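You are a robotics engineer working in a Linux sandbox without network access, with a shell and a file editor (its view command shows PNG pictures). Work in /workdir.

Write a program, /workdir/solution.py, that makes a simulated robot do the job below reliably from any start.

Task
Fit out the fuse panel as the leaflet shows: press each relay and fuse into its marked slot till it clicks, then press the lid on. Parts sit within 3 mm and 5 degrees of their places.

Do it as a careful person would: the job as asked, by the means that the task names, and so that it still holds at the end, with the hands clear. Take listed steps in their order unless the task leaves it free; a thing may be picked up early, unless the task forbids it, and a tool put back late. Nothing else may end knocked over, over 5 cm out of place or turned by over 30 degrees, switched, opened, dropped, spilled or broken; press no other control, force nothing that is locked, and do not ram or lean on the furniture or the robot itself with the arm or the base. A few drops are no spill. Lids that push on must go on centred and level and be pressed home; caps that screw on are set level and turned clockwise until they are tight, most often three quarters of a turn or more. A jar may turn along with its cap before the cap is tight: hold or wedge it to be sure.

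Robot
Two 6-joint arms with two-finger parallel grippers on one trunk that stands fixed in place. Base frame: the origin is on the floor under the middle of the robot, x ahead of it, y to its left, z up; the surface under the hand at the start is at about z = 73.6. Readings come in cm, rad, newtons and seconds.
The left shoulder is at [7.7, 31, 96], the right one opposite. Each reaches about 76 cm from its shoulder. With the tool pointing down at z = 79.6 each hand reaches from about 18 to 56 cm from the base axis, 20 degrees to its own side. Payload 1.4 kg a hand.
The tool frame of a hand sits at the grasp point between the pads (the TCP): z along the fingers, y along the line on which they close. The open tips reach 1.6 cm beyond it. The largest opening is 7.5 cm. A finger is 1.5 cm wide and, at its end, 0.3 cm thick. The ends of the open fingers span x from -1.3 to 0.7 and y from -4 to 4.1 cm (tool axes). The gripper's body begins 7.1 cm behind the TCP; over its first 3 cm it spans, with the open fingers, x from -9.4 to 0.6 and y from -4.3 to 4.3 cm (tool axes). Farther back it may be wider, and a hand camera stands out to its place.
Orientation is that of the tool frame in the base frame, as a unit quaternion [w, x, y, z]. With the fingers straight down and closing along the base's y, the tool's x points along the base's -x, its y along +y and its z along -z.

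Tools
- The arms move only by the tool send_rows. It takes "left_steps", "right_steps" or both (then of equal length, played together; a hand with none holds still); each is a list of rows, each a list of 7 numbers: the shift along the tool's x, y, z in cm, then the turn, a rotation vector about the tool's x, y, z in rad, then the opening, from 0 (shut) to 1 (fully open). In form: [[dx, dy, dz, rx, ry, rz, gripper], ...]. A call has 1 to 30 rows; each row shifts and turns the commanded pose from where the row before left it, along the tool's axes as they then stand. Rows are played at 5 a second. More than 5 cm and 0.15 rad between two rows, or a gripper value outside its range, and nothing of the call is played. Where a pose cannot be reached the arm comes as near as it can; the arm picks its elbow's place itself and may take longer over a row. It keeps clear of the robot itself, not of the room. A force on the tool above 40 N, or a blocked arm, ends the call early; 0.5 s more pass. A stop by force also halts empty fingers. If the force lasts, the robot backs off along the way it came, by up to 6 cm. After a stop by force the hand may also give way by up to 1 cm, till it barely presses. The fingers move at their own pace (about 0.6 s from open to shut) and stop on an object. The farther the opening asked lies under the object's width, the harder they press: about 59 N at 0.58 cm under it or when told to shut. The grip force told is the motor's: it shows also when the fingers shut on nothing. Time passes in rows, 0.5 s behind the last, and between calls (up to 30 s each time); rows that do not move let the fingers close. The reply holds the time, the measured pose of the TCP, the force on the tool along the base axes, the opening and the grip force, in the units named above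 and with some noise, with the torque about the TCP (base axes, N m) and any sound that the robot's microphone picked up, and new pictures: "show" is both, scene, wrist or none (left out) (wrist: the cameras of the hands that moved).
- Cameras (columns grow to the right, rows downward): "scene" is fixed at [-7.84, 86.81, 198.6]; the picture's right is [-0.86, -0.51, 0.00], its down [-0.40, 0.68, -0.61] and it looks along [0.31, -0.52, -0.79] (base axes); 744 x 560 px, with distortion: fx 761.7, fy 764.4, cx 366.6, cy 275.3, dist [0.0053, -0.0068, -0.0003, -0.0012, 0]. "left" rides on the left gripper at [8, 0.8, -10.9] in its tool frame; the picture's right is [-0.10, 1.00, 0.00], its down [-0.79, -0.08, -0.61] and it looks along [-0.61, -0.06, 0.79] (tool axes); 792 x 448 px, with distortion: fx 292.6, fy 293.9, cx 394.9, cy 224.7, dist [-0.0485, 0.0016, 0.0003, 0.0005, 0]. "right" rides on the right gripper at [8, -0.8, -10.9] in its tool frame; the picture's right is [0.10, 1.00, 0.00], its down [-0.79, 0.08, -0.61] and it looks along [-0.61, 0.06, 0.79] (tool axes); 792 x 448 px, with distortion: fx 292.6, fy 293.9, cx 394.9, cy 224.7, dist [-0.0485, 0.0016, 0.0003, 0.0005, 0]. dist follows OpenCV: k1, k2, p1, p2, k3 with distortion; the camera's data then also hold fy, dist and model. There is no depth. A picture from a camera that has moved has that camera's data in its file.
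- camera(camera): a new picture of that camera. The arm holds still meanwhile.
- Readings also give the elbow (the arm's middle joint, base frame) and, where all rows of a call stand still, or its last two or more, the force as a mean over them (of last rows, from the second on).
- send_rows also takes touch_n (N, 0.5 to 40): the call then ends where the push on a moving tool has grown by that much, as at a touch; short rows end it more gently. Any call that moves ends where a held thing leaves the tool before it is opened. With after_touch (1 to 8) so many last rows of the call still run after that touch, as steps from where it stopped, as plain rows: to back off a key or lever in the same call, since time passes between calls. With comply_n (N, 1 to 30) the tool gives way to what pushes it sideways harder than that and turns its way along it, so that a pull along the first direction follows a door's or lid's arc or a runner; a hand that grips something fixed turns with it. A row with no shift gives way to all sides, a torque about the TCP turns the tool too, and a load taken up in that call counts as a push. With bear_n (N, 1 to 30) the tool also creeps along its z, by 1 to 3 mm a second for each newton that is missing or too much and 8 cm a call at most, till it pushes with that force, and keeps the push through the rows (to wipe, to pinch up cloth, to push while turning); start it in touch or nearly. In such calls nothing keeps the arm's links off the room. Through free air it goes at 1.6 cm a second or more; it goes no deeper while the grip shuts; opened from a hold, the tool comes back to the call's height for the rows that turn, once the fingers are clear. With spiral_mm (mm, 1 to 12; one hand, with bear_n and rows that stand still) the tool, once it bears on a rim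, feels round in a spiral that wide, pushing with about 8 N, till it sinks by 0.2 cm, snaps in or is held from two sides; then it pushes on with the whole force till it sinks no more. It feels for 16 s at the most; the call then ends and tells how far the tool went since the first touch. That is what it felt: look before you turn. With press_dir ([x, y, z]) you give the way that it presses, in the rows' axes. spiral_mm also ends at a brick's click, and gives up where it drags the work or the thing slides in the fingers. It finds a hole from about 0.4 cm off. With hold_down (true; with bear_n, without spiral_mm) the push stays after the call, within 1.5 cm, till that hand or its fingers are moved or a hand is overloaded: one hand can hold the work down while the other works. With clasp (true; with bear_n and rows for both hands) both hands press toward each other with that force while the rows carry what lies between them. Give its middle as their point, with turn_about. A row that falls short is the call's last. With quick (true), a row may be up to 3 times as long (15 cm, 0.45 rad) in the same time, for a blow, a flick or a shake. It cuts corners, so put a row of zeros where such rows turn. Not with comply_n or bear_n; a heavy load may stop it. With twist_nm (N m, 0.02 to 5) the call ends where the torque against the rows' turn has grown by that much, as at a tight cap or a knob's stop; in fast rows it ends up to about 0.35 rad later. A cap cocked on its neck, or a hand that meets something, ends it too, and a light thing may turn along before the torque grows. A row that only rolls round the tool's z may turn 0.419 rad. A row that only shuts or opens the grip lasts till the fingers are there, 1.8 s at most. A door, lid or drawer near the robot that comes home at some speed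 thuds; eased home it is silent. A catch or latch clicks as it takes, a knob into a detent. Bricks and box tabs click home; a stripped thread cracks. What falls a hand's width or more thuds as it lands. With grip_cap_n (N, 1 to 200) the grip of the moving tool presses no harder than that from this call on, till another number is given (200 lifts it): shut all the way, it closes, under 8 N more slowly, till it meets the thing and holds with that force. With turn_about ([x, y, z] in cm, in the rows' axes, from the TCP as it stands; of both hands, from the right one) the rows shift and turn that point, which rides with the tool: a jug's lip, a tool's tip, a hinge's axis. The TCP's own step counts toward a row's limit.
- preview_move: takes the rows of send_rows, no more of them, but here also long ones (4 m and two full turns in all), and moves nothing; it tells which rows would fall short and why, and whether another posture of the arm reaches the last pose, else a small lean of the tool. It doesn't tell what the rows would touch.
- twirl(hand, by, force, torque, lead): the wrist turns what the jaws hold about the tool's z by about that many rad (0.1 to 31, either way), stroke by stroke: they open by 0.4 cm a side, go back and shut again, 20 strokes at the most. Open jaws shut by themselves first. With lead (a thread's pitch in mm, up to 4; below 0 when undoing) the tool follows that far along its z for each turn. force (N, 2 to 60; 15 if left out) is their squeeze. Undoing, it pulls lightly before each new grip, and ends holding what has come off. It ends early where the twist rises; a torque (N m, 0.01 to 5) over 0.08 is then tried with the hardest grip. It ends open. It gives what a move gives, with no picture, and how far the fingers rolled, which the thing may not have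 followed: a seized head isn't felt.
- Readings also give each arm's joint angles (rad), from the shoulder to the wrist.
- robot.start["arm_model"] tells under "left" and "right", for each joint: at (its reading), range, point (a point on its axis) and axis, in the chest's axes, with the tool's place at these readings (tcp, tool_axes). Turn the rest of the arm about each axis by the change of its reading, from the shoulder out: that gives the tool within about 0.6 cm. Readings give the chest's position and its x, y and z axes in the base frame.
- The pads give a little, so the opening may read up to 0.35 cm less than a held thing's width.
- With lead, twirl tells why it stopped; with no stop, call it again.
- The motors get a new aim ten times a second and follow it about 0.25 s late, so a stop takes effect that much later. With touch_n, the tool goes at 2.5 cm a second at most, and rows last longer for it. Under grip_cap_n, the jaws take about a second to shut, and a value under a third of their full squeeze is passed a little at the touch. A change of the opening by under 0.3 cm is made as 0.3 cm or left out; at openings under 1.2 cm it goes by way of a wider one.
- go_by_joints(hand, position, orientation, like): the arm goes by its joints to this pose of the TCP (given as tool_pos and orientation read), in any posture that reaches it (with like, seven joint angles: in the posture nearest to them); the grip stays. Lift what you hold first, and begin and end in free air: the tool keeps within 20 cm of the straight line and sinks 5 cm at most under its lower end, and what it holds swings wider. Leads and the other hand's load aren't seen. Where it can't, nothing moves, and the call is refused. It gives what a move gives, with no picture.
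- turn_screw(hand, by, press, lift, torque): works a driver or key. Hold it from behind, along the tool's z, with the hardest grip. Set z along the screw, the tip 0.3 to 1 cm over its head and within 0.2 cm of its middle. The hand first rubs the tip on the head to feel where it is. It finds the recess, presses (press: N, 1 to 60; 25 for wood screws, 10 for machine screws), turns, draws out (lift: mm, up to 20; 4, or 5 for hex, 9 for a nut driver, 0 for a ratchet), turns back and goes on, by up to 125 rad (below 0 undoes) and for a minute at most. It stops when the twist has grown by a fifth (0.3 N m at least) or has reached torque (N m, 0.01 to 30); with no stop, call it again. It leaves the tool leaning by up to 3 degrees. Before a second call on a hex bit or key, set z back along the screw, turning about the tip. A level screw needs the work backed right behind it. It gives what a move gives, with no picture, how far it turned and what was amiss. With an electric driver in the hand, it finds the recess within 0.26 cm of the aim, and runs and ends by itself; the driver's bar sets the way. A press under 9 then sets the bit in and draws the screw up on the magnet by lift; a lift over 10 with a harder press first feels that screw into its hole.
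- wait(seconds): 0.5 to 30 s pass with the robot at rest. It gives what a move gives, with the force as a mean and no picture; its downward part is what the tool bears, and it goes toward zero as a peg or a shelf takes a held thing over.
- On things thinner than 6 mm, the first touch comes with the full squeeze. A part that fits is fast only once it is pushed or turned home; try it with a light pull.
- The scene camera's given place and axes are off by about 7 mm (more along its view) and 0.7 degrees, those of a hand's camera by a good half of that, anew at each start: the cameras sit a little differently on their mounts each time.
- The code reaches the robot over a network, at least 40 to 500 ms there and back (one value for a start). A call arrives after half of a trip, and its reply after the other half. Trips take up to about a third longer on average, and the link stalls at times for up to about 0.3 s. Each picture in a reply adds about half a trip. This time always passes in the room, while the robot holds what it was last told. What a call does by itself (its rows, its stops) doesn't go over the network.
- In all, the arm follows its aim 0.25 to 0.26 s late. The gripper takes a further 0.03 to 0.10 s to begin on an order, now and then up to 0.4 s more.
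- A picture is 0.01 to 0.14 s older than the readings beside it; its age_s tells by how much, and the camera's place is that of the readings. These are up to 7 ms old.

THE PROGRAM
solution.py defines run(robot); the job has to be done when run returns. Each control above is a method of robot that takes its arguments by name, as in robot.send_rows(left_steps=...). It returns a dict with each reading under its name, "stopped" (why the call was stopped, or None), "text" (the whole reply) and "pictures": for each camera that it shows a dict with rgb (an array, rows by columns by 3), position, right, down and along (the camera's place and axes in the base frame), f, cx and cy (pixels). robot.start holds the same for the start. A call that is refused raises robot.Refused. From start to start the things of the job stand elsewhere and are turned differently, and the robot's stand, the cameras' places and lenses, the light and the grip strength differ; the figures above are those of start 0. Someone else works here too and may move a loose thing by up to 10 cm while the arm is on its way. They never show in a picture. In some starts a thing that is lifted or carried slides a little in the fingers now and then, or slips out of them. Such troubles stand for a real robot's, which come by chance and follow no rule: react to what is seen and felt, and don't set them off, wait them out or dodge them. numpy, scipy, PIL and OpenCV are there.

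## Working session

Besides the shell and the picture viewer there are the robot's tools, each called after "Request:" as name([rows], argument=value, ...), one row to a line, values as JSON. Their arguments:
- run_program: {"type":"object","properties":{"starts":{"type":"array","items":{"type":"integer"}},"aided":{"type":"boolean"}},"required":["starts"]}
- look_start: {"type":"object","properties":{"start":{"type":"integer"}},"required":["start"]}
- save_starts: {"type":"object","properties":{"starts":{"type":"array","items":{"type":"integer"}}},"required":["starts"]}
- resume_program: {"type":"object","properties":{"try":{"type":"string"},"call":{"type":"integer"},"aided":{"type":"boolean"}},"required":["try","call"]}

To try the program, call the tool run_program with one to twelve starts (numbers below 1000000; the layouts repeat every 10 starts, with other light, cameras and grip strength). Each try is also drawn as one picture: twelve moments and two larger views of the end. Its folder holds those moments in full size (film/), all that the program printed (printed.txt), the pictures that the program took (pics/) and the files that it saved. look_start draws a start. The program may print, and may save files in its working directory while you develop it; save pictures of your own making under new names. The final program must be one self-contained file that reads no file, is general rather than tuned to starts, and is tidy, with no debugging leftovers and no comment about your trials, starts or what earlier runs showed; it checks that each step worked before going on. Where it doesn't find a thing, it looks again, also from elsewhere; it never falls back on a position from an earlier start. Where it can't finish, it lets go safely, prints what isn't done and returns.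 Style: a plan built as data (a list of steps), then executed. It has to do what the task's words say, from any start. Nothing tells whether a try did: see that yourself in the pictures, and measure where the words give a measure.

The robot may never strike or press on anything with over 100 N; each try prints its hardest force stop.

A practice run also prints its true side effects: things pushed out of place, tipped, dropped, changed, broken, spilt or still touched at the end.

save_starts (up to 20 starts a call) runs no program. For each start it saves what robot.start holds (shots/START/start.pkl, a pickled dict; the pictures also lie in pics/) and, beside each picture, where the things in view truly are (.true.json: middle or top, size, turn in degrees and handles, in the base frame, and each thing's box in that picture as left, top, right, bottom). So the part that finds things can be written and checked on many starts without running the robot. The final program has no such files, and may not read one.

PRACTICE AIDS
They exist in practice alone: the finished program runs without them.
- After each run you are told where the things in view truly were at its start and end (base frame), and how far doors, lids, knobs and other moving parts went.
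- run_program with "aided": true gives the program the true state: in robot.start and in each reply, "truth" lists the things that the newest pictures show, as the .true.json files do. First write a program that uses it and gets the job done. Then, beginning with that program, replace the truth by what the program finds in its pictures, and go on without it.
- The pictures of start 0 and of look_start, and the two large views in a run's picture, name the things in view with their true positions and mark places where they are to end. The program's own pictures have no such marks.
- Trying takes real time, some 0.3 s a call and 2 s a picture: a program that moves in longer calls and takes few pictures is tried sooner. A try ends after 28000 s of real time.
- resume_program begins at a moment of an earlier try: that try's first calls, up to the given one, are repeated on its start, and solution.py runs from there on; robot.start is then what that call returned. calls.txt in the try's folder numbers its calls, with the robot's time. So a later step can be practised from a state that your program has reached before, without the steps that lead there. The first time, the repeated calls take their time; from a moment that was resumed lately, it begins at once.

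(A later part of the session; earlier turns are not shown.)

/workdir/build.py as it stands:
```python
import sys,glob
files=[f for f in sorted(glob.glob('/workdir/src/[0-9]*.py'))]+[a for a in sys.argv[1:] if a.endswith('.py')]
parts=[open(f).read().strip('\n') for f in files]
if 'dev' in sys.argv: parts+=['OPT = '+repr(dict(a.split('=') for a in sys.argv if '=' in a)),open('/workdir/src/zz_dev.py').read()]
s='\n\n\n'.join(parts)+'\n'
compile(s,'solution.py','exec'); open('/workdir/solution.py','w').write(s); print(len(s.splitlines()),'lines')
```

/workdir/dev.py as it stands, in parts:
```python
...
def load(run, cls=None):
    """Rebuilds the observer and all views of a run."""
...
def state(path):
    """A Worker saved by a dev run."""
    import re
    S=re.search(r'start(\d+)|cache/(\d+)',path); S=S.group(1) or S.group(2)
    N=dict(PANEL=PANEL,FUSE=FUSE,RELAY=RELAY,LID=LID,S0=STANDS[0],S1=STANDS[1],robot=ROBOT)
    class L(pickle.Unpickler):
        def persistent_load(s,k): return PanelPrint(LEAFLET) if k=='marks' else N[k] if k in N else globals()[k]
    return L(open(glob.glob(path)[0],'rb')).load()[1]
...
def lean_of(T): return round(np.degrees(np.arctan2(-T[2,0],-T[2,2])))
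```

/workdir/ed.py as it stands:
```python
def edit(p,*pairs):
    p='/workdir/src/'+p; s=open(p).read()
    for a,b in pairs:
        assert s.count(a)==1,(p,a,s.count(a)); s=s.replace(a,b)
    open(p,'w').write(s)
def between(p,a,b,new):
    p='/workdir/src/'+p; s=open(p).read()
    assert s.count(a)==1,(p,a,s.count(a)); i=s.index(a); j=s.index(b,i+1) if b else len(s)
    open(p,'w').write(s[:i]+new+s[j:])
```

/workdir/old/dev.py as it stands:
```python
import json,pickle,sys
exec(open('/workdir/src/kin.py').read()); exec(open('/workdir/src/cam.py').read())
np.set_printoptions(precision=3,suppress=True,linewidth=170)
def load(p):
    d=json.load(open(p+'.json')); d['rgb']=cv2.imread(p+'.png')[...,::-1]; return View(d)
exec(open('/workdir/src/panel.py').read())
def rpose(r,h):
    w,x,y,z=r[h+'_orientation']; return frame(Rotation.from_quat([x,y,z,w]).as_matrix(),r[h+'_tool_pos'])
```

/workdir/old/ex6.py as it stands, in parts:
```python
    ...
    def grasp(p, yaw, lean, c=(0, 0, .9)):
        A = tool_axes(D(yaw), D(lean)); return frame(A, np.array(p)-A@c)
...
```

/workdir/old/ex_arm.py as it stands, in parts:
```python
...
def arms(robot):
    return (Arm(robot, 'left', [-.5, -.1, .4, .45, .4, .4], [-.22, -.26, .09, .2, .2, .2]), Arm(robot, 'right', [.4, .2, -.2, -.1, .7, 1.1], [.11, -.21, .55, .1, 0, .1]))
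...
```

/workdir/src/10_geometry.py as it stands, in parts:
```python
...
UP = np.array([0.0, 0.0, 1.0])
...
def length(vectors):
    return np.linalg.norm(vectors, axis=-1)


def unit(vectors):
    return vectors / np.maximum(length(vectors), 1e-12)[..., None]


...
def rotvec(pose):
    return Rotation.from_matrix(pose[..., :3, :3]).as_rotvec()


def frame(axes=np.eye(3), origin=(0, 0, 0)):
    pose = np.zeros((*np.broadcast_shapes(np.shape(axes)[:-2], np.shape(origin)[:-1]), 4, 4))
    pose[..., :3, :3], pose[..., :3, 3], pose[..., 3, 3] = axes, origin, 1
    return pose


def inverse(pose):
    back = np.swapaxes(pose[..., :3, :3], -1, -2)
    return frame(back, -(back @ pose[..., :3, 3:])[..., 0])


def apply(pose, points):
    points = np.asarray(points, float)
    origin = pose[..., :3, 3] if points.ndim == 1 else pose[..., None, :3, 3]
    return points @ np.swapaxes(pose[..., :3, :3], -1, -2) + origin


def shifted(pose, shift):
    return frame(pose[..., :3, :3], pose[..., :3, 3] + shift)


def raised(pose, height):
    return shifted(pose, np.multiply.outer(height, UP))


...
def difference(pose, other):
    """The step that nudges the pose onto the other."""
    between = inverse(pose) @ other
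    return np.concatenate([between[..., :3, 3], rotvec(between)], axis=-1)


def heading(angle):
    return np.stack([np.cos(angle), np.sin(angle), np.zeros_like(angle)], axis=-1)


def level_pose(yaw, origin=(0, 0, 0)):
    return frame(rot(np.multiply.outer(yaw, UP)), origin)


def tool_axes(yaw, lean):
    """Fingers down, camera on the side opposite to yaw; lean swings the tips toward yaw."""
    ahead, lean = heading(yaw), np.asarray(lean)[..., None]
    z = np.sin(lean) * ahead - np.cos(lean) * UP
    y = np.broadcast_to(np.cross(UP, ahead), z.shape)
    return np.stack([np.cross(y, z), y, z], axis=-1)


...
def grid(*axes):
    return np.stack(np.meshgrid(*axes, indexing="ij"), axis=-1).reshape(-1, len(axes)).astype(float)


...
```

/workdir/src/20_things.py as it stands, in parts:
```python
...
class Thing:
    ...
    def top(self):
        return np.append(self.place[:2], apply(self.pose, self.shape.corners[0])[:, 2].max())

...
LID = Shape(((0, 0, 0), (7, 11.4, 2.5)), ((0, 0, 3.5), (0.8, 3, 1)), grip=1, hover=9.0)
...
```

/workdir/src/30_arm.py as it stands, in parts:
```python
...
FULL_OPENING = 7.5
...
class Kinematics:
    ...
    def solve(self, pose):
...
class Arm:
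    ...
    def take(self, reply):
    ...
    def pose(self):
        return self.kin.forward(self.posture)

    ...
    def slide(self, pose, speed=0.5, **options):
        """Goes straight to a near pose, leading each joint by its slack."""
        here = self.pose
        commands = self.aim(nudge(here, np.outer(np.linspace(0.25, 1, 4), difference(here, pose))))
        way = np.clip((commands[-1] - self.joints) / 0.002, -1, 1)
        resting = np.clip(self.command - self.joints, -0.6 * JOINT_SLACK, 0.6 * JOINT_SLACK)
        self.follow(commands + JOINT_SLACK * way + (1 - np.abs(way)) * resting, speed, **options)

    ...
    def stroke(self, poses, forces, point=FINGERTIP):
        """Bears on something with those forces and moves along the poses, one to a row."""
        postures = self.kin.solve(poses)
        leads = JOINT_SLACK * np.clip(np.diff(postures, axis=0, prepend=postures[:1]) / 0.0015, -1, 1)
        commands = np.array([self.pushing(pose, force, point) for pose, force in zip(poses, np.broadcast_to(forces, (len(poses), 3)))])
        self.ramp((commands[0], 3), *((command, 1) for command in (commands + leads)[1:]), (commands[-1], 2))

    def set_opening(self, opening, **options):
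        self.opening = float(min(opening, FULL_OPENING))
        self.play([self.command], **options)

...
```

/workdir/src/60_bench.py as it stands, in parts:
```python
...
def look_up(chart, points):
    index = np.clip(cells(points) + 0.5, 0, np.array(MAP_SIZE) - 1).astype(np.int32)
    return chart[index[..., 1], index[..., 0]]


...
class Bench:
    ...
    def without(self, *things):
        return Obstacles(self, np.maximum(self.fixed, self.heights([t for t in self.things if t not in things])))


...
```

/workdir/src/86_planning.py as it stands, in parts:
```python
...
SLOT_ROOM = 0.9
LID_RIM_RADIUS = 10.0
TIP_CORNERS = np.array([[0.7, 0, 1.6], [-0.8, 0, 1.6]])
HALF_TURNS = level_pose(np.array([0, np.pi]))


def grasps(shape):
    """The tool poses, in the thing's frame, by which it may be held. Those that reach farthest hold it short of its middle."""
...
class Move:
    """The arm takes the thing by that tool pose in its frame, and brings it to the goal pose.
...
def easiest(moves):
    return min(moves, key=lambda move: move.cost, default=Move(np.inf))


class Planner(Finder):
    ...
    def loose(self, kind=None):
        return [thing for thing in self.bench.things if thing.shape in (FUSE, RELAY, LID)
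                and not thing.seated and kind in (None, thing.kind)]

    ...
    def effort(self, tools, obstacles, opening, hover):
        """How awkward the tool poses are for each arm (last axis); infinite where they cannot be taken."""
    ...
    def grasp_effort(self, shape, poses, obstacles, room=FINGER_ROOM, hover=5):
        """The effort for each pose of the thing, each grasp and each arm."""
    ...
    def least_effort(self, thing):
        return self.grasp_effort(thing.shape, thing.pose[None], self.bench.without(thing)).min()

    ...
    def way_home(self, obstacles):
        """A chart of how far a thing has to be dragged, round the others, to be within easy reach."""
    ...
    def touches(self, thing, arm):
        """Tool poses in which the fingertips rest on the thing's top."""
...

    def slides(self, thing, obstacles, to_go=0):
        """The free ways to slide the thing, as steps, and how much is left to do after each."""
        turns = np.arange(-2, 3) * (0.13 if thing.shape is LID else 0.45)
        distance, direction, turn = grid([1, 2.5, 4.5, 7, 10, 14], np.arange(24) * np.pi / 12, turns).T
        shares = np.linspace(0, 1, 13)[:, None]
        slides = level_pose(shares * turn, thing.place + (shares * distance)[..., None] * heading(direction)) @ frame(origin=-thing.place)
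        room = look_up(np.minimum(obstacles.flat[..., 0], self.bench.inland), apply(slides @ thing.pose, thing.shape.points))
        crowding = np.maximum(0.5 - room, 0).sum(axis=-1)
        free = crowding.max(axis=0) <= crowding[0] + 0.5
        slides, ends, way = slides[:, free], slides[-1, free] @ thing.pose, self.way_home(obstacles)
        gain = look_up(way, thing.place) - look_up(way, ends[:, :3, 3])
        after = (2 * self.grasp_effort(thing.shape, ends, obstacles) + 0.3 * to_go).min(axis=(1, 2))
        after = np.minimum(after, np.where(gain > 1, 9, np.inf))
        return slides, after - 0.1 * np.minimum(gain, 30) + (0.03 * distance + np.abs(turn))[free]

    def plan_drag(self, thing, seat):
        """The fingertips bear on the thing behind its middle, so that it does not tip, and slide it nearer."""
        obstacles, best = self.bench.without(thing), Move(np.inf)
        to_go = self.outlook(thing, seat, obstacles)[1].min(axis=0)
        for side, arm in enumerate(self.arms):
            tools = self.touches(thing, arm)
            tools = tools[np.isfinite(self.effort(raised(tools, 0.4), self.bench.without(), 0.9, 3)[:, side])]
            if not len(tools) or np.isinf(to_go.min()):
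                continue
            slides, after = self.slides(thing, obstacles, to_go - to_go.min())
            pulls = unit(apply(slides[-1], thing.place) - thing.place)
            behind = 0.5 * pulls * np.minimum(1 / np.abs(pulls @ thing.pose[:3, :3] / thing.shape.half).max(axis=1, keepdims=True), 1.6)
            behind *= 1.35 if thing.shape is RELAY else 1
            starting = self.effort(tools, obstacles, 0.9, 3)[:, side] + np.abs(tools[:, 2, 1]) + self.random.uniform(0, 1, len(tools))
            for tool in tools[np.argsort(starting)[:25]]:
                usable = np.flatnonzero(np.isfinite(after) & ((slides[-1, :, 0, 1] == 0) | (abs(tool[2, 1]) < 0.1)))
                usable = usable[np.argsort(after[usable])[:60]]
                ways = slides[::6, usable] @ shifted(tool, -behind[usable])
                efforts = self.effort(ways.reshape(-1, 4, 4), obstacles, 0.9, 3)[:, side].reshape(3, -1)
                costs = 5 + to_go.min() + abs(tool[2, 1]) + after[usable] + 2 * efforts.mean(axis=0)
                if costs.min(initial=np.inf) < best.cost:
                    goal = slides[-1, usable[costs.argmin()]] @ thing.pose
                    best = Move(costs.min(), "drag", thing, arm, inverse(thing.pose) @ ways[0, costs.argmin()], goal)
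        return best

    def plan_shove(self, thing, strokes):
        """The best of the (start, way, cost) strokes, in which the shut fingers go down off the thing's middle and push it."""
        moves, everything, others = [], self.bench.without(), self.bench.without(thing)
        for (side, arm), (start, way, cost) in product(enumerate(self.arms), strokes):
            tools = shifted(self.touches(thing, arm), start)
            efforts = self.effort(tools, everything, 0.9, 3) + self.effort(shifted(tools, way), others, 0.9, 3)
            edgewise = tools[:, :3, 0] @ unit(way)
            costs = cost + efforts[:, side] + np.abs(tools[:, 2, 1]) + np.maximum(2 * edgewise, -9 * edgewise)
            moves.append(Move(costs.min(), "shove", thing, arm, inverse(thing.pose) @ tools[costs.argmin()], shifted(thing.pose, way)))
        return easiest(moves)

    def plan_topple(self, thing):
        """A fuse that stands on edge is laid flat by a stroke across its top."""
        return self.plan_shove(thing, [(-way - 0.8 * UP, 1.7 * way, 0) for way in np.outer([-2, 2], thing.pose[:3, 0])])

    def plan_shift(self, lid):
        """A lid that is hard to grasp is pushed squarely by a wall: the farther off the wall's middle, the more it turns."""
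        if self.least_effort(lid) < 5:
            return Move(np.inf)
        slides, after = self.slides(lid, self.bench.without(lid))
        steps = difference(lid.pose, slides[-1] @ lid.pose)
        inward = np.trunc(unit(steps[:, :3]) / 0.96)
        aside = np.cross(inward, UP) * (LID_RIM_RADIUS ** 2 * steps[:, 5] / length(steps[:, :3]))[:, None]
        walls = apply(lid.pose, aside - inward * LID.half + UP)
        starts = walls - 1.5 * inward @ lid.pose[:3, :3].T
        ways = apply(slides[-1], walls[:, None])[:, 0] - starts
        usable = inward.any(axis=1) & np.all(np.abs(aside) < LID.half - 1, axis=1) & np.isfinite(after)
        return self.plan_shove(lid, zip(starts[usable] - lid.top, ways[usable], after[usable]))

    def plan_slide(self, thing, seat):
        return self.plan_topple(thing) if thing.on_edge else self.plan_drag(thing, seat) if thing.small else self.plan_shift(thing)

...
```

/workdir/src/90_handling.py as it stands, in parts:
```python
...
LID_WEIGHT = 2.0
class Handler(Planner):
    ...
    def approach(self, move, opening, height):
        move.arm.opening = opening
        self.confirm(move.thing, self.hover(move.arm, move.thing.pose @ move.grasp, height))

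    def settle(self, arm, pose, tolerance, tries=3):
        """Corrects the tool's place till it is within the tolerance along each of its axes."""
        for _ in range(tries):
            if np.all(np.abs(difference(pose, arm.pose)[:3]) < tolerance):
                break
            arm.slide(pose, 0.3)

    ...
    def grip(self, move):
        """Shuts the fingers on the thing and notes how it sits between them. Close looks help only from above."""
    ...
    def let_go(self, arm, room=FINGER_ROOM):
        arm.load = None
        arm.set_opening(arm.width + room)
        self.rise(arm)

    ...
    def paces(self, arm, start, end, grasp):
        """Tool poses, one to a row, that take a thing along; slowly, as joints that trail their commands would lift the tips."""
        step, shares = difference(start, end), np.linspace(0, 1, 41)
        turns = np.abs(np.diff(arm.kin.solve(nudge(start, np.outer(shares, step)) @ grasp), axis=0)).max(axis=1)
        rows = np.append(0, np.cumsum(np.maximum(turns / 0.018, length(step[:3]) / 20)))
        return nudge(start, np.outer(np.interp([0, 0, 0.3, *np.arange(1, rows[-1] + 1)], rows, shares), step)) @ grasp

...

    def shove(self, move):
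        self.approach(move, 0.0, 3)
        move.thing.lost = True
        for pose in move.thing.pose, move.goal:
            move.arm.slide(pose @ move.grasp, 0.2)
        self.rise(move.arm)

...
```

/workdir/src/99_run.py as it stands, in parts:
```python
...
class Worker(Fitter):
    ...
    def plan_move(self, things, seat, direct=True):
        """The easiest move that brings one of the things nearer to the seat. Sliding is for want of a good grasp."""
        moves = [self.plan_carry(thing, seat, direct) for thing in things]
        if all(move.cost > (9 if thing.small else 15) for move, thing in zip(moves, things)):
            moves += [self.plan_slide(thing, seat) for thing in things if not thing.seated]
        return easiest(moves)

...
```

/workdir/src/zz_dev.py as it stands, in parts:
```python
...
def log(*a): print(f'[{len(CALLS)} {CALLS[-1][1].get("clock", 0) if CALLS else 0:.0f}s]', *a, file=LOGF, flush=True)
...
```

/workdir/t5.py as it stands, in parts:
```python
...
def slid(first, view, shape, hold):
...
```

```bash
cd /workdir && cat > /tmp/a.py <<'E'
from dev import *
W=state('runs/037_start57/state4_*.pkl')
d=pickle.load(open('runs/037_start57/log.pkl','rb'))
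a=W.arms[1]
for c in range(56,62):
    a.take(d['calls'][c-1][1])
    r=[r for r in d['views'] if r['call']<=58][-1]
    lid=[t for t in r['things'] if t[0]=='lid'][0][2]
    T=inverse(lid)@a.pose
    print(c,'tips',apply(T,TIP_CORNERS).ravel(),'z',T[:3,2],a.joints,d['calls'][c-1][1]['right_wrist_force'])
E
python3 - < /tmp/a.py; grep "MOVE" runs/037_start14/log.txt | tail -8 | cut -c1-130; ls runs/037_start57/film
```

```text
56 tips [-19.41  13.41  18.37 -19.81  11.96  18.24] z [ 0.23  0.03 -0.97] [-0.08  0.88  0.4   1.7   0.13  1.39] [-1.6, 0.6, -0.3]
57 tips [ -5.54 -12.86   4.86  -6.4  -14.     5.33] z [ 0.61 -0.65 -0.45] [-0.24  1.39  0.39  0.29 -0.17  1.3 ] [-0.4, -0.3, 1.2]
58 tips [ -5.54 -12.87   4.62  -6.4  -14.     5.09] z [ 0.61 -0.65 -0.45] [-0.24  1.4   0.39  0.29 -0.17  1.3 ] [0.7, -0.7, 0.7]
59 tips [ -5.66 -13.09   1.4   -6.53 -14.22   1.89] z [ 0.61 -0.66 -0.45] [-0.23  1.48  0.34  0.24 -0.18  1.29] [-16.9, 3.7, 5.7]
60 tips [-9.02 -5.04  0.88 -9.88 -6.17  1.36] z [ 0.61 -0.65 -0.45] [-0.15  1.13  1.12 -0.16 -0.26  1.33] [5.3, -1.1, -2.0]
61 tips [ -9.15  -4.89   5.48 -10.01  -6.03   5.97] z [ 0.6  -0.65 -0.46] [-0.15  1.01  1.14 -0.05 -0.26  1.34] [5.2, -1.1, -3.6]
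[553 1339s] MOVE fit 20 A left 1.1 lean -37 53  [31.9  28.04 74.77] [48.42 13.35 79.37] rest 0
[571 1381s] MOVE shove lid right 7.1 lean 35 35 X [ 76.41 -10.9   76.82] [68.97 -6.88 76.82] rest 0
[579 1411s] MOVE shove lid right 8.0 lean 35 35 X [ 76.41 -11.1   76.82] [68.97 -7.06 76.82] rest 0
[587 1439s] MOVE shove lid right 8.1 lean 35 35 X [ 76.46 -11.07  76.82] [69.02 -7.07 76.82] rest 0
[596 1472s] MOVE shove lid right 8.3 lean 35 35 X [ 76.41 -10.71  76.82] [68.97 -6.72 76.82] rest 0
[607 1518s] MOVE shove lid right 7.5 lean 29 29 X [ 76.21 -10.11  76.82] [68.8  -5.98 76.82] rest 0
[618 1566s] MOVE carry lid right 7.4 lean 64 64  [75.68 -9.04 76.82] [ 34.   -10.    76.82] rest 0
[634 1600s] MOVE fit lid left 0.7 lean 34 34  [ 33.88 -10.07  76.82] [50.44 22.98 79.62] rest 0
00_0s.png
01_83s.png
02_148s.png
03_310s.png
04_627s.png
05_977s.png
06_1232s.png
07_1711s.png
08_2337s.png
09_3033s.png
10_3371s.png
11_3806s.png
```

```bash
cd /workdir && python3 - <<'E'
from ed import *
between('86_planning.py','    def slides(self, thing','    def plan_drag(','''    def slides(self, thing, obstacles, choices=SLIDES, to_go=0):
        """The steps of those slides of the thing, and how much is left to do after each; infinite where it is blocked."""
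        distance, direction, turn = choices
        shares = np.linspace(0, 1, 13)[:, None]
        slides = level_pose(shares * turn, thing.place + (shares * distance)[..., None] * heading(direction)) @ frame(origin=-thing.place)
        room = look_up(np.minimum(obstacles.flat[..., 0], self.bench.inland), apply(slides @ thing.pose, thing.shape.points))
        crowding = np.maximum(0.5 - room, 0).sum(axis=-1)
        free, after = crowding.max(axis=0) <= crowding[0] + 0.5, np.full(len(turn), np.inf)
        ends, way = slides[-1, free] @ thing.pose, self.way_home(obstacles)
        gain = look_up(way, thing.place) - look_up(way, ends[:, :3, 3])
        taking = (2 * self.grasp_effort(thing.shape, ends, obstacles) + 0.3 * to_go).min(axis=(1, 2))
        after[free] = np.minimum(taking, np.where(gain > 1, 9, np.inf)) - 0.1 * np.minimum(gain, 30)
        return slides, after + 0.03 * distance + np.abs(turn)

''')
between('86_planning.py','    def plan_shift(self, lid):','    def plan_slide(','''    def plan_shift(self, lid):
        """A lid that is hard to grasp is pushed squarely by a wall: the farther off the wall's middle, the more it turns."""
        if self.least_effort(lid) < 5:
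            return Move(np.inf)
        wall, share, distance = grid(np.arange(4) * np.pi / 2, np.linspace(-0.75, 0.75, 11), [1.5, 3, 4.5, 6]).T
        direction, inward = wall + rotvec(lid.pose)[2], heading(wall)
        points = (share[:, None] * np.cross(inward, UP) - inward) * LID.half + 0.7 * UP
        lever = np.cross(points, inward)[:, 2] / LID_RIM_RADIUS
        costs = self.slides(lid, self.bench.without(lid), (distance, direction, distance * lever / LID_RIM_RADIUS))[1]
        starts = apply(lid.pose, points - 1.5 * inward) - lid.top
        ways = (1.5 + distance * (1 + lever ** 2))[:, None] * heading(direction)
        return self.plan_shove(lid, [stroke for stroke in zip(starts, ways, costs + 4 * share ** 2) if np.isfinite(stroke[2])])

''')
edit('86_planning.py',("HALF_TURNS = level_pose(np.array([0, np.pi]))\n","HALF_TURNS = level_pose(np.array([0, np.pi]))\n# How far, which way, and with how much of a turn a part may be slid.\nSLIDES = grid([1, 2.5, 4.5, 7, 10, 14], np.arange(24) * np.pi / 12, [0, -0.45, 0.45, -0.9, 0.9]).T\n"),
('''            edgewise = tools[:, :3, 0] @ unit(way)
            costs = cost + efforts[:, side] + np.abs(tools[:, 2, 1]) + np.maximum(2 * edgewise, -9 * edgewise)
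''','''            edgewise, _, endwise = (unit(way) @ tools[:, :3, :3]).T
            glancing = np.maximum(2 * edgewise, -9 * edgewise) + 12 * np.maximum(-endwise - 0.2, 0)
            costs = cost + efforts[:, side] + np.abs(tools[:, 2, 1]) + glancing
'''))
edit('90_handling.py',('''        self.approach(move, 0.0, 3)
        move.thing.lost = True
''','''        self.approach(move, 0.0, 3)
        move.thing.lost = True
'''))
E
cat > /tmp/a.py <<'E'
from synth import *
for n in ('runs/037_start14/state20_*','runs/037_start19/state20_585*','cache/57.pkl'):
    W=state(n); lid=W.loose('lid')[0]; t=time.time()
    m=W.plan_shift(lid)
    if np.isinf(m.cost): print(n,'none'); continue
    print(n,m.arm.name,round(m.cost,1),'tips',apply(m.grasp,TIP_CORNERS).ravel(),'z',m.grasp[:3,2],'x',m.grasp[:3,0],'way',(m.goal[:3,3]-lid.place)@lid.pose[:3,:3],round(time.time()-t))
E
python3 - < /tmp/a.py; sed -n 95,107p src/30_arm.py; grep -n "def tool_axes" -A6 src/10_geometry.py
```

```text
runs/037_start14/state20_* right 15.7 tips [ -5.11 -12.95   0.95  -5.87 -14.15   1.43] z [ 0.66 -0.6  -0.45] x [ 0.51  0.8  -0.32] way [-0.    9.15  0.  ] 2
runs/037_start19/state20_585* right 13.4 tips [-8.57  8.42  0.95 -9.89  8.92  1.43] z [-0.45 -0.77 -0.45] x [ 0.89 -0.33 -0.32] way [11.89 -0.    0.  ] 2
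cache/57.pkl right 17.5 tips [ -5.11 -12.95   0.95  -5.97 -14.08   1.43] z [ 0.6  -0.66 -0.45] x [ 0.58  0.75 -0.32] way [-0.    9.15  0.  ] 1
    inner = np.array([[0.7, 0, 1.6], [-0.8, 0, 1.6], [0.6, 0, -6.5], [-9.4, 0, -5.3]])
    outer = inner + np.outer([0.3, 0.3, 2.6, 0.6], [0, 1, 0])
    return (np.vstack([inner, outer]) + [0, opening / 2, 0]) * [1, side, 1]


def hand_balls(opening):
    """Balls (x, y, z, radius) that fill the hand; those far from the tips include some room to spare."""
    finger = np.array([[0.45, 0.1, 1.35, 0.2], [-0.55, 0.1, 1.35, 0.2], [0.4, 0.25, 0, 0.3], [-2, 0.2, 0, 0.25],
                       [0.2, 0.5, -1.8, 0.55], [-2, 0.5, -1.8, 0.5], [-4.2, 0.45, -1.9, 0.45],
                       [-0.1, 1, -4, 1], [-3.4, 0.9, -4, 0.95], [-6.3, 0.8, -4.1, 0.85],
                       [-0.4, 1.6, -6.4, 1.6], [-4.4, 1.3, -6.2, 1.3], [-8.4, 1, -6.1, 1.1]])
    finger[:, 1] += opening / 2
    body = [[x, y, -8.5, 1.9] for x in (-7.6, -4.4, -1.2) for y in (-3, 0, 3)]
86:def tool_axes(yaw, lean):
87-    """Fingers down, camera on the side opposite to yaw; lean swings the tips toward yaw."""
88-    ahead, lean = heading(yaw), np.asarray(lean)[..., None]
89-    z = np.sin(lean) * ahead - np.cos(lean) * UP
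90-    y = np.broadcast_to(np.cross(UP, ahead), z.shape)
91-    return np.stack([np.cross(y, z), y, z], axis=-1)
92-
```

```bash
cd /workdir; awk '/def touches/,/def plan_topple/' old/src_ctx11/86_planning.py; awk '/def drag/,/def rake/' old/src_ctx11/90_handling.py;  grep -h -A4 "MOVE drag lid" runs/033_start57/log.txt | cut -c1-260; grep -H "MOVE drag lid" runs/02[1-9]_*/log.txt runs/030_*/log.txt| cut -c1-140 | head -30
```

```text
    def touches(self, thing, arm):
        """Tool poses in which the fingertips rest on the thing's top, and that place."""
        inset = np.maximum(thing.shape.half - 2.5, 0)
        top = apply(thing.pose, np.clip(apply(inverse(thing.pose), arm.kin.base), -inset, inset))
        top[2] = apply(thing.pose, thing.shape.corners[0])[:, 2].max()
        yaws = np.arange(0, 2 * np.pi, 0.13)
        yaw, lean, roll = np.vstack([grid(yaws, np.arange(-0.55, 0.7, 0.1), [0]),
                                     grid(yaws, np.arange(0.5, 1.15, 0.1), [-1.2, 1.2])]).T
        axes = tool_axes(yaw, lean) @ rot(np.outer(roll, UP))
        tips, outward = lowest(apply(frame(axes), TIP_CORNERS)), unit((top - arm.kin.base) * [1, 1, 0])
        return frame(axes, top - tips + 0.3 * np.abs(axes[:, 2, 1:2]) * UP + 0.15 * outward), top

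    def slides(self, thing, top, obstacles, to_go):
        """The free ways to slide the thing about a point of its top, as steps, and how much is left to do after each."""
        turns = [0] if thing.shape is LID else [0, -0.45, 0.45, -0.9, 0.9]
        distance, direction, turn = grid([1, 2.5, 4.5, 7, 10, 14], np.arange(24) * np.pi / 12, turns).T
        shares = np.linspace(0, 1, 13)[:, None]
        slides = level_pose(shares * turn, top + (shares * distance)[..., None] * heading(direction)) @ frame(origin=-top)
        room = look_up(np.minimum(obstacles.flat[..., 0], self.bench.inland), apply(slides @ thing.pose, thing.shape.points))
        crowding = np.maximum(0.5 - room, 0).sum(axis=-1)
        free = crowding.max(axis=0) <= crowding[0] + 0.5
        slides, ends, way = slides[:, free], slides[-1, free] @ thing.pose, self.way_home(obstacles)
        gain = look_up(way, thing.place) - look_up(way, ends[:, :3, 3])
        after = (2 * self.grasp_effort(thing.shape, ends, obstacles) + 0.3 * to_go).min(axis=(1, 2))
        after = np.minimum(after, np.where(gain > 1, 9, np.inf))
        return slides, after - 0.1 * np.minimum(gain, 30) + (0.03 * distance + np.abs(turn))[free]

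    def plan_drag(self, thing, seat):
        """The fingertips bear on the thing behind its middle, so that it does not tip, and slide it nearer."""
        obstacles, best = self.bench.without(thing), Move(np.inf)
        to_go = self.outlook(thing, seat, obstacles)[1].min(axis=0)
        for side, arm in enumerate(self.arms):
            tools, top = self.touches(thing, arm)
            tools = tools[np.isfinite(self.effort(raised(tools, 0.4), self.bench.without(), 0.9, 3)[:, side])]
            if not len(tools) or np.isinf(to_go.min()):
                continue
            slides, after = self.slides(thing, top, obstacles, to_go - to_go.min())
            pulls = unit(apply(slides[-1], top) - top)
            behind = 0.5 * pulls * np.minimum(1 / np.abs(pulls @ thing.pose[:3, :3] / thing.shape.half).max(axis=1, keepdims=True), 1.6)
            behind *= 1.35 if thing.shape is RELAY else 1
            starting = self.effort(tools, obstacles, 0.9, 3)[:, side] + np.abs(tools[:, 2, 1]) + self.random.uniform(0, 1, len(tools))
            for tool in tools[np.argsort(starting)[:25]]:
                usable = np.flatnonzero(np.isfinite(after) & ((slides[-1, :, 0, 1] == 0) | (abs(tool[2, 1]) < 0.1)))
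                usable = usable[np.argsort(after[usable])[:60]]
                ways = slides[::6, usable] @ shifted(tool, -behind[usable])
                efforts = self.effort(ways.reshape(-1, 4, 4), obstacles, 0.9, 3)[:, side].reshape(3, -1)
                costs = 5 + to_go.min() + abs(tool[2, 1]) + after[usable] + 2 * efforts.mean(axis=0)
                if costs.min(initial=np.inf) < best.cost:
                    goals = slides[:, usable[costs.argmin()]] @ thing.pose
                    goals = goals[thing.small | (length(goals[:, :3, 3] - thing.place) < LID_STROKE)]
                    best = Move(costs.min(), "drag", thing, arm, inverse(thing.pose) @ ways[0, costs.argmin()], goals[-1])
        return best

    def plan_topple(self, thing):
    def drag(self, move):
        arm, thing = move.arm, move.thing
        self.approach(move, 1.2 if abs((thing.pose @ move.grasp)[2, 1]) < 0.1 else 0.0, 3)
        tools, bearing = self.paces(arm, thing.pose, move.goal, move.grasp), 8 if thing.shape is LID else 4
        self.settle(arm, raised(tools[0], 0.4), 0.2)
        arm.ramp((arm.pushing(tools[0], -0.7 * bearing * UP), 4))
        arm.stroke(tools, bearing * (0.3 * unit(move.goal[:3, 3] - thing.place) - UP))
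        arm.ramp((arm.pushing(arm.pose_under(-bearing * UP), -2 * UP), 2))
        thing.pose = shifted(move.goal, (arm.pose - tools[-1] - DRAG_SLIP * (move.goal - thing.pose))[:3, 3] * [1, 1, 0])
        self.rise(arm, 3.5)
        thing.lost = thing.shape is LID
        if not thing.lost:
            arm.set_opening(FULL_OPENING - 2, show="wrist")
            self.confirm(thing, arm.look())

    def topple(self, move):
        self.approach(move, 0.0, 3)
        move.thing.lost = True
        for pose in move.thing.pose, move.goal:
            move.arm.slide(pose @ move.grasp, 0.2)
        self.rise(move.arm)

    def rake(self, move):
[75 255s] MOVE drag lid right 16.3 lean 25 25 X [ 78.84 -31.68  77.35] [ 78.09 -28.87  77.35] rest 0
[78 270s]     snap 77  [-0.03 -0.38 -0.    0.01  0.01 -0.06] 0.60
[80 273s]     settled [-0.05  0.15  0.07 -0.39  0.01  0.22]
[82 278s]   !! stopped in row 14 (right hand): the force on the tool passed its limit at 75 N (the readings are from after the stop); the commanded pose is now the measured one ['stopped in row 14 (right hand): the force on the tool passed its limit at 75 N (t
[83 279s] SETBACK the right arm stopped: stopped in row 14 (right hand): the force on the tool passed its limit at 75 N (the readings are from after the stop); the commanded pose is now the measured one
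[85 282s] MOVE drag lid right 16.3 lean 25 25 X [ 78.96 -32.05  77.35] [ 78.21 -29.23  77.35] rest 0
[87 292s]     snap 86  [ 0.1   1.04 -0.01 -0.08 -0.01  0.47] 0.50
[89 296s]     settled [ 0.08 -0.19  0.08  0.01 -0.06  0.14]
[96 314s]   spot lid [0.63 1.06 0.05] [ 78.35 -29.77  77.35] 0
[96 314s] MOVE drag lid right 11.5 lean 25 25 X [ 78.35 -29.77  77.35] [ 76.89 -27.24  77.35] rest 0
[98 325s]     snap 97  [-0.05  0.37 -0.01 -0.02  0.    0.14] 0.75
[101 330s]     settled [ 0.06 -0.14  0.04  0.06  0.01 -0.36]
[108 349s]   spot lid [0.6  1.06 0.04] [ 78.04 -29.27  77.35] 0
[108 349s] MOVE drag lid right 12.7 lean 25 25 X [ 78.04 -29.27  77.35] [ 76.73 -26.99  77.35] rest 0
[110 360s]     snap 109  [-0.01  0.2  -0.   -0.01  0.   -0.04] 0.48
[111 362s]     settled [ 0.01 -0.08 -0.02  0.   -0.25  0.34]
[118 382s]   spot lid [0.59 1.04 0.05] [ 78.06 -28.75  77.35] 0
[118 382s] MOVE drag lid right 12.9 lean 25 25 X [ 78.06 -28.75  77.35] [ 76.75 -26.48  77.35] rest 0
[120 393s]     snap 119  [0. 0. 0. 0. 0. 0.] 0.00
[120 393s] SETBACK the lid is not where it was
[125 406s]   spot lid [0.64 1.25 0.04] [ 77.92 -28.75  77.35] 0
[125 406s] MOVE drag lid right 12.7 lean 25 25  [ 77.92 -28.75  77.35] [ 76.61 -26.47  77.35] rest 0
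[127 415s]     snap 126  [-0.06  0.01  0.   -0.02 -0.01  0.22] 0.69
[128 416s]     settled [ 0.11  0.15  0.   -0.36  0.23 -0.04]
[135 436s]   spot lid [0.64 1.2  0.04] [ 77.88 -28.75  77.35] 0
[135 436s] MOVE drag lid right 12.6 lean 25 25  [ 77.88 -28.75  77.35] [ 76.57 -26.47  77.35] rest 0
[137 446s]     snap 136  [-0.02  0.37 -0.   -0.01  0.01  0.03] 0.67
[138 448s]     settled [ 0.02  0.09 -0.   -0.07  0.01 -0.26]
[146 469s]   spot lid [0.65 1.17 0.04] [ 77.6  -27.92  77.35] 0
[146 469s] MOVE drag lid right 12.4 lean 20 20 X [ 77.6  -27.92  77.35] [ 76.29 -25.64  77.35] rest 0
[148 478s]     snap 147  [-0.15  0.06 -0.   -0.   -0.01 -0.13] 0.71
[149 479s]     settled [ 0.02 -0.17 -0.01  0.19  0.12  0.08]
[156 498s]   spot lid [0.69 1.27 0.04] [ 76.77 -26.25  77.35] 0
[156 498s] MOVE carry lid right 11.4 lean 61 61  [ 76.77 -26.25  77.35] [36.   34.   77.35] rest 0
runs/021_start14/log.txt:[557 1278s] MOVE drag lid right 5.9 lean 20 20 X [ 76.12 -10.27  77.05] [ 67.46 -15.27  77.05] rest 0
runs/021_start16/log.txt:[596 1510s] MOVE drag lid right 8.4 lean 35 35  [80.98 -2.87 77.11] [72.32 -7.87 77.11] rest 0
runs/021_start16/log.txt:[606 1550s] MOVE drag lid right 4.2 lean 11 11 X [ 64.52 -20.86  77.11] [ 54.52 -20.86  77.11] rest 0
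runs/021_start16/log.txt:[713 1879s] MOVE drag lid right 5.6 lean 32 32  [ 56.22 -21.92  77.11] [ 49.22 -34.05  77.11] rest 0
runs/021_start19/log.txt:[520 1295s] MOVE drag lid right 5.4 lean 17 17  [ 78.91 -18.03  76.9 ] [ 69.01 -27.93  76.9 ] rest 0
runs/021_start9/log.txt:[535 1292s] MOVE drag lid right 5.2 lean 37 37  [ 75.43 -24.3   76.57] [ 65.54 -34.2   76.57] rest 0
runs/024_start12/log.txt:[7 28s] MOVE drag lid right 9.0 lean 25 25 X [ 77.49 -33.16  77.62] [ 70.42 -40.23  77.62] rest 0
runs/024_start12/log.txt:[7 28s] MOVE drag lid right 9.0 lean 25 25 X [ 77.49 -33.16  77.62] [ 70.42 -40.23  77.62] rest 0
runs/024_start12/log.txt:[7 28s] MOVE drag lid right 9.1 lean 25 25 X [ 77.49 -33.16  77.62] [ 70.42 -40.23  77.62] rest 0
runs/024_start12/log.txt:[7 28s] MOVE drag lid right 9.1 lean 25 25 X [ 77.49 -33.16  77.62] [ 70.42 -40.23  77.62] rest 0
runs/024_start12/log.txt:[7 28s] MOVE drag lid right 9.3 lean 25 25 X [ 77.49 -33.16  77.62] [ 70.42 -40.23  77.62] rest 0
runs/024_start12/log.txt:[7 28s] MOVE drag lid right 9.3 lean 25 25 X [ 77.49 -33.16  77.62] [ 70.42 -40.23  77.62] rest 0
runs/024_start12/log.txt:[7 28s] MOVE drag lid right 9.4 lean 25 25  [ 77.49 -33.16  77.62] [ 70.42 -40.23  77.62] rest 0
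runs/024_start12/log.txt:[7 28s] MOVE drag lid right 9.5 lean 20 20 X [ 77.49 -33.16  77.62] [ 70.42 -40.23  77.62] rest 0
runs/024_start12/log.txt:[7 28s] MOVE drag lid right 9.6 lean 17 17 X [ 77.49 -33.16  77.62] [ 70.42 -40.23  77.62] rest 0
runs/024_start12/log.txt:[7 28s] MOVE drag lid right 9.5 lean 25 25 X [ 77.49 -33.16  77.62] [ 70.42 -40.23  77.62] rest 0
runs/024_start12/log.txt:[7 28s] MOVE drag lid right 9.6 lean 17 17 X [ 77.49 -33.16  77.62] [ 70.42 -40.23  77.62] rest 0
runs/024_start12/log.txt:[7 28s] MOVE drag lid right 9.7 lean 20 20 X [ 77.49 -33.16  77.62] [ 70.42 -40.23  77.62] rest 0
runs/024_start12/log.txt:[7 28s] MOVE drag lid right 9.9 lean 20 20 X [ 77.49 -33.16  77.62] [ 70.42 -40.23  77.62] rest 0
runs/024_start12/log.txt:[7 28s] MOVE drag lid right 10.0 lean 29 29 X [ 77.49 -33.16  77.62] [ 70.42 -40.23  77.62] rest 0
runs/024_start12/log.txt:[7 28s] MOVE drag lid right 9.9 lean 17 17 X [ 77.49 -33.16  77.62] [ 70.42 -40.23  77.62] rest 0
runs/024_start12/log.txt:[7 28s] MOVE drag lid right 10.0 lean 25 25 X [ 77.49 -33.16  77.62] [ 70.49 -33.16  77.62] rest 0
runs/024_start12/log.txt:[7 28s] MOVE drag lid right 9.8 lean 25 25  [ 77.49 -33.16  77.62] [ 70.42 -40.23  77.62] rest 0
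runs/024_start12/log.txt:[7 28s] MOVE drag lid right 9.0 lean 25 25 X [ 77.49 -33.16  77.62] [ 70.42 -40.23  77.62] rest 0
runs/024_start12/log.txt:[7 28s] MOVE drag lid right 9.0 lean 25 25 X [ 77.49 -33.16  77.62] [ 70.42 -40.23  77.62] rest 0
runs/024_start12/log.txt:[7 28s] MOVE drag lid right 9.1 lean 25 25 X [ 77.49 -33.16  77.62] [ 70.42 -40.23  77.62] rest 0
runs/024_start12/log.txt:[7 28s] MOVE drag lid right 9.1 lean 20 20 X [ 77.49 -33.16  77.62] [ 70.42 -40.23  77.62] rest 0
runs/024_start12/log.txt:[7 28s] MOVE drag lid right 9.3 lean 25 25 X [ 77.49 -33.16  77.62] [ 70.42 -40.23  77.62] rest 0
runs/024_start12/log.txt:[7 28s] MOVE drag lid right 9.3 lean 20 20 X [ 77.49 -33.16  77.62] [ 70.42 -40.23  77.62] rest 0
runs/024_start12/log.txt:[7 28s] MOVE drag lid right 9.3 lean 25 25 X [ 77.49 -33.16  77.62] [ 70.42 -40.23  77.62] rest 0
```

```bash
cd /workdir && python3 - <<'E'
from ed import *
between('86_planning.py','    def plan_shove(self','    def plan_slide(','''    def plan_topple(self, thing):
        """A fuse that stands on edge is laid flat by a stroke of the shut fingers across its top."""
        moves, everything, others = [], self.bench.without(), self.bench.without(thing)
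        for (side, arm), way in product(enumerate(self.arms), np.outer([-3.4, 3.4], thing.pose[:3, 0])):
            tools = shifted(self.touches(thing, arm), -2 * unit(way) - 0.8 * UP)
            efforts = self.effort(tools, everything, 0.9, 3) + self.effort(shifted(tools, way), others, 0.9, 3)
            edgewise = tools[:, :3, 0] @ unit(way)
            costs = efforts[:, side] + np.abs(tools[:, 2, 1]) + np.maximum(2 * edgewise, -9 * edgewise)
            moves.append(Move(costs.min(), "topple", thing, arm, inverse(thing.pose) @ tools[costs.argmin()], shifted(thing.pose, way)))
        return easiest(moves)

    def plan_tug(self, lid):
        """A lid that is hard to grasp is drawn nearer by a pinch of its handle, too slight and askew to lift it by."""
        obstacles = self.bench.without(lid)
        yaw, skew, lean = grid(np.arange(4) * np.pi / 2, [-0.18, -0.09, 0, 0.09, 0.18], np.radians([53, 57, 61, 64, 66, 68])).T
        axes = tool_axes(yaw + skew, lean)
        tips = LID.grip[0] + heading(yaw) * (1 - LID.grip[1]) + 0.5 * UP
        pinches = frame(axes, tips - axes @ TIP_CORNERS.mean(axis=0))
        efforts = self.effort(lid.pose @ pinches, obstacles, FULL_OPENING, 3) + 4 * np.abs(skew)[:, None]
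        if np.isinf(efforts.min()) or self.least_effort(lid) < 2:
            return Move(np.inf)
        pinch, side = np.unravel_index(efforts.argmin(), efforts.shape)
        slides, after = self.slides(lid, obstacles)
        goals = slides[-1] @ lid.pose
        costs = after + 0.2 * length(goals[:, :3, 3] - lid.place) + self.effort(goals @ pinches[pinch], obstacles, FULL_OPENING, 3)[:, side]
        return Move(costs.min(), "tug", lid, self.arms[side], pinches[pinch], goals[costs.argmin()])

''')
edit('86_planning.py',("self.plan_shift(thing)","self.plan_tug(thing)"),("LID_RIM_RADIUS = 10.0\n",""),
("# How far, which way, and with how much of a turn a part may be slid.\nSLIDES = grid([1, 2.5, 4.5, 7, 10, 14], np.arange(24) * np.pi / 12, [0, -0.45, 0.45, -0.9, 0.9]).T\n",""),
("obstacles, choices=SLIDES, to_go=0","obstacles, to_go=0"),("The steps of those slides of the thing, and","The ways to slide the thing, as steps, and"),
("turn = choices","turn = grid([1, 2.5, 4.5, 7, 10, 14], np.arange(24) * np.pi / 12, [0, -0.45, 0.45, -0.9, 0.9]).T"))
edit('90_handling.py',("    def shove(self, move):",'''    def tug(self, move):
        arm, lid = move.arm, move.thing
        self.approach(move, FULL_OPENING, LID.hover)
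        tools, lid.lost = self.paces(arm, lid.pose, move.goal, move.grasp), True
        arm.slide(raised(tools[0], 1.4))
        self.settle(arm, tools[0], 0.17)
        arm.set_opening(0)
        if arm.width > 1:
            lid.pose = move.goal
            arm.stroke(tools, LID_WEIGHT / 2 * UP)
        self.let_go(arm)

    def topple(self, move):'''))
edit('99_run.py',("move.cost > (9 if thing.small else 15) for move, thing in zip(moves, things)","move.cost > 9 or move.thing.shape is LID for move in moves"))
E
cat > /tmp/a.py <<'E'
from synth import *
for n in ('runs/037_start14/state20_*','runs/037_start19/state20_585*','cache/57.pkl','cache/12.pkl','cache/20.pkl'):
    W=state(n); lid=W.loose('lid')[0]; t=time.time()
    m=W.plan_tug(lid)
    if np.isinf(m.cost): print(n,'none',W.least_effort(lid)); continue
    print(n,m.arm.name,round(m.cost,1),'tips',apply(m.grasp,TIP_CORNERS).ravel(),'z',m.grasp[:3,2],lean_of(m.grasp),'way',difference(lid.pose,m.goal),m.arm.kin.solve(lid.pose@m.grasp)[2],round(time.time()-t))
E
python3 - < /tmp/a.py
```

```text
runs/037_start14/state20_* right 2.3 tips [-0.08  0.03  3.3   0.48 -0.03  4.7 ] z [ 0.92 -0.08 -0.37] 68 way [-9.85  1.71  0.    0.    0.    0.  ] 0.4712970498736847 0
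runs/037_start19/state20_585* right 2.9 tips [ 0.05  2.28  3.3  -0.05  1.72  4.7 ] z [-0.17 -0.91 -0.37] 68 way [1.42 9.9  0.   0.   0.   0.  ] 0.6427380225682097 0
cache/57.pkl right 4.8 tips [-0.12  0.06  3.33  0.52 -0.06  4.67] z [ 0.88 -0.16 -0.44] 64 way [-4.17 -1.7   0.    0.    0.   -0.45] 0.4221553030730961 0
cache/12.pkl right 2.2 tips [-0.13  0.    3.33  0.53  0.    4.67] z [ 0.9   0.   -0.44] 64 way [-6.92 -1.06  0.    0.    0.    0.  ] 0.5324800925461842 0
cache/20.pkl right 2.4 tips [-0.08  0.    3.3   0.48  0.    4.7 ] z [ 0.93  0.   -0.37] 68 way [-5.48 -4.36  0.    0.    0.    0.  ] 0.5475464948310603 0
```

```bash
cd /workdir && python3 - <<'E'
from ed import *
edit('86_planning.py',('''        obstacles = self.bench.without(lid)
        yaw, skew''','''        obstacles, before = self.bench.without(lid), self.least_effort(lid)
        yaw, skew'''),("or self.least_effort(lid) < 2:","or before < 2:"),
('''        costs = after + 0.2 * length(goals[:, :3, 3] - lid.place) + self.effort(goals @ pinches[pinch], obstacles, FULL_OPENING, 3)[:, side]
''','''        costs = np.where(after < before, after, np.inf) + 0.2 * length(goals[:, :3, 3] - lid.place)
        costs += self.effort(goals @ pinches[pinch], obstacles, FULL_OPENING, 3)[:, side]
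'''))
E
python3 build.py dev cache=1 cap=500 "steps=[20,21]"
```

```text
2366 lines
```

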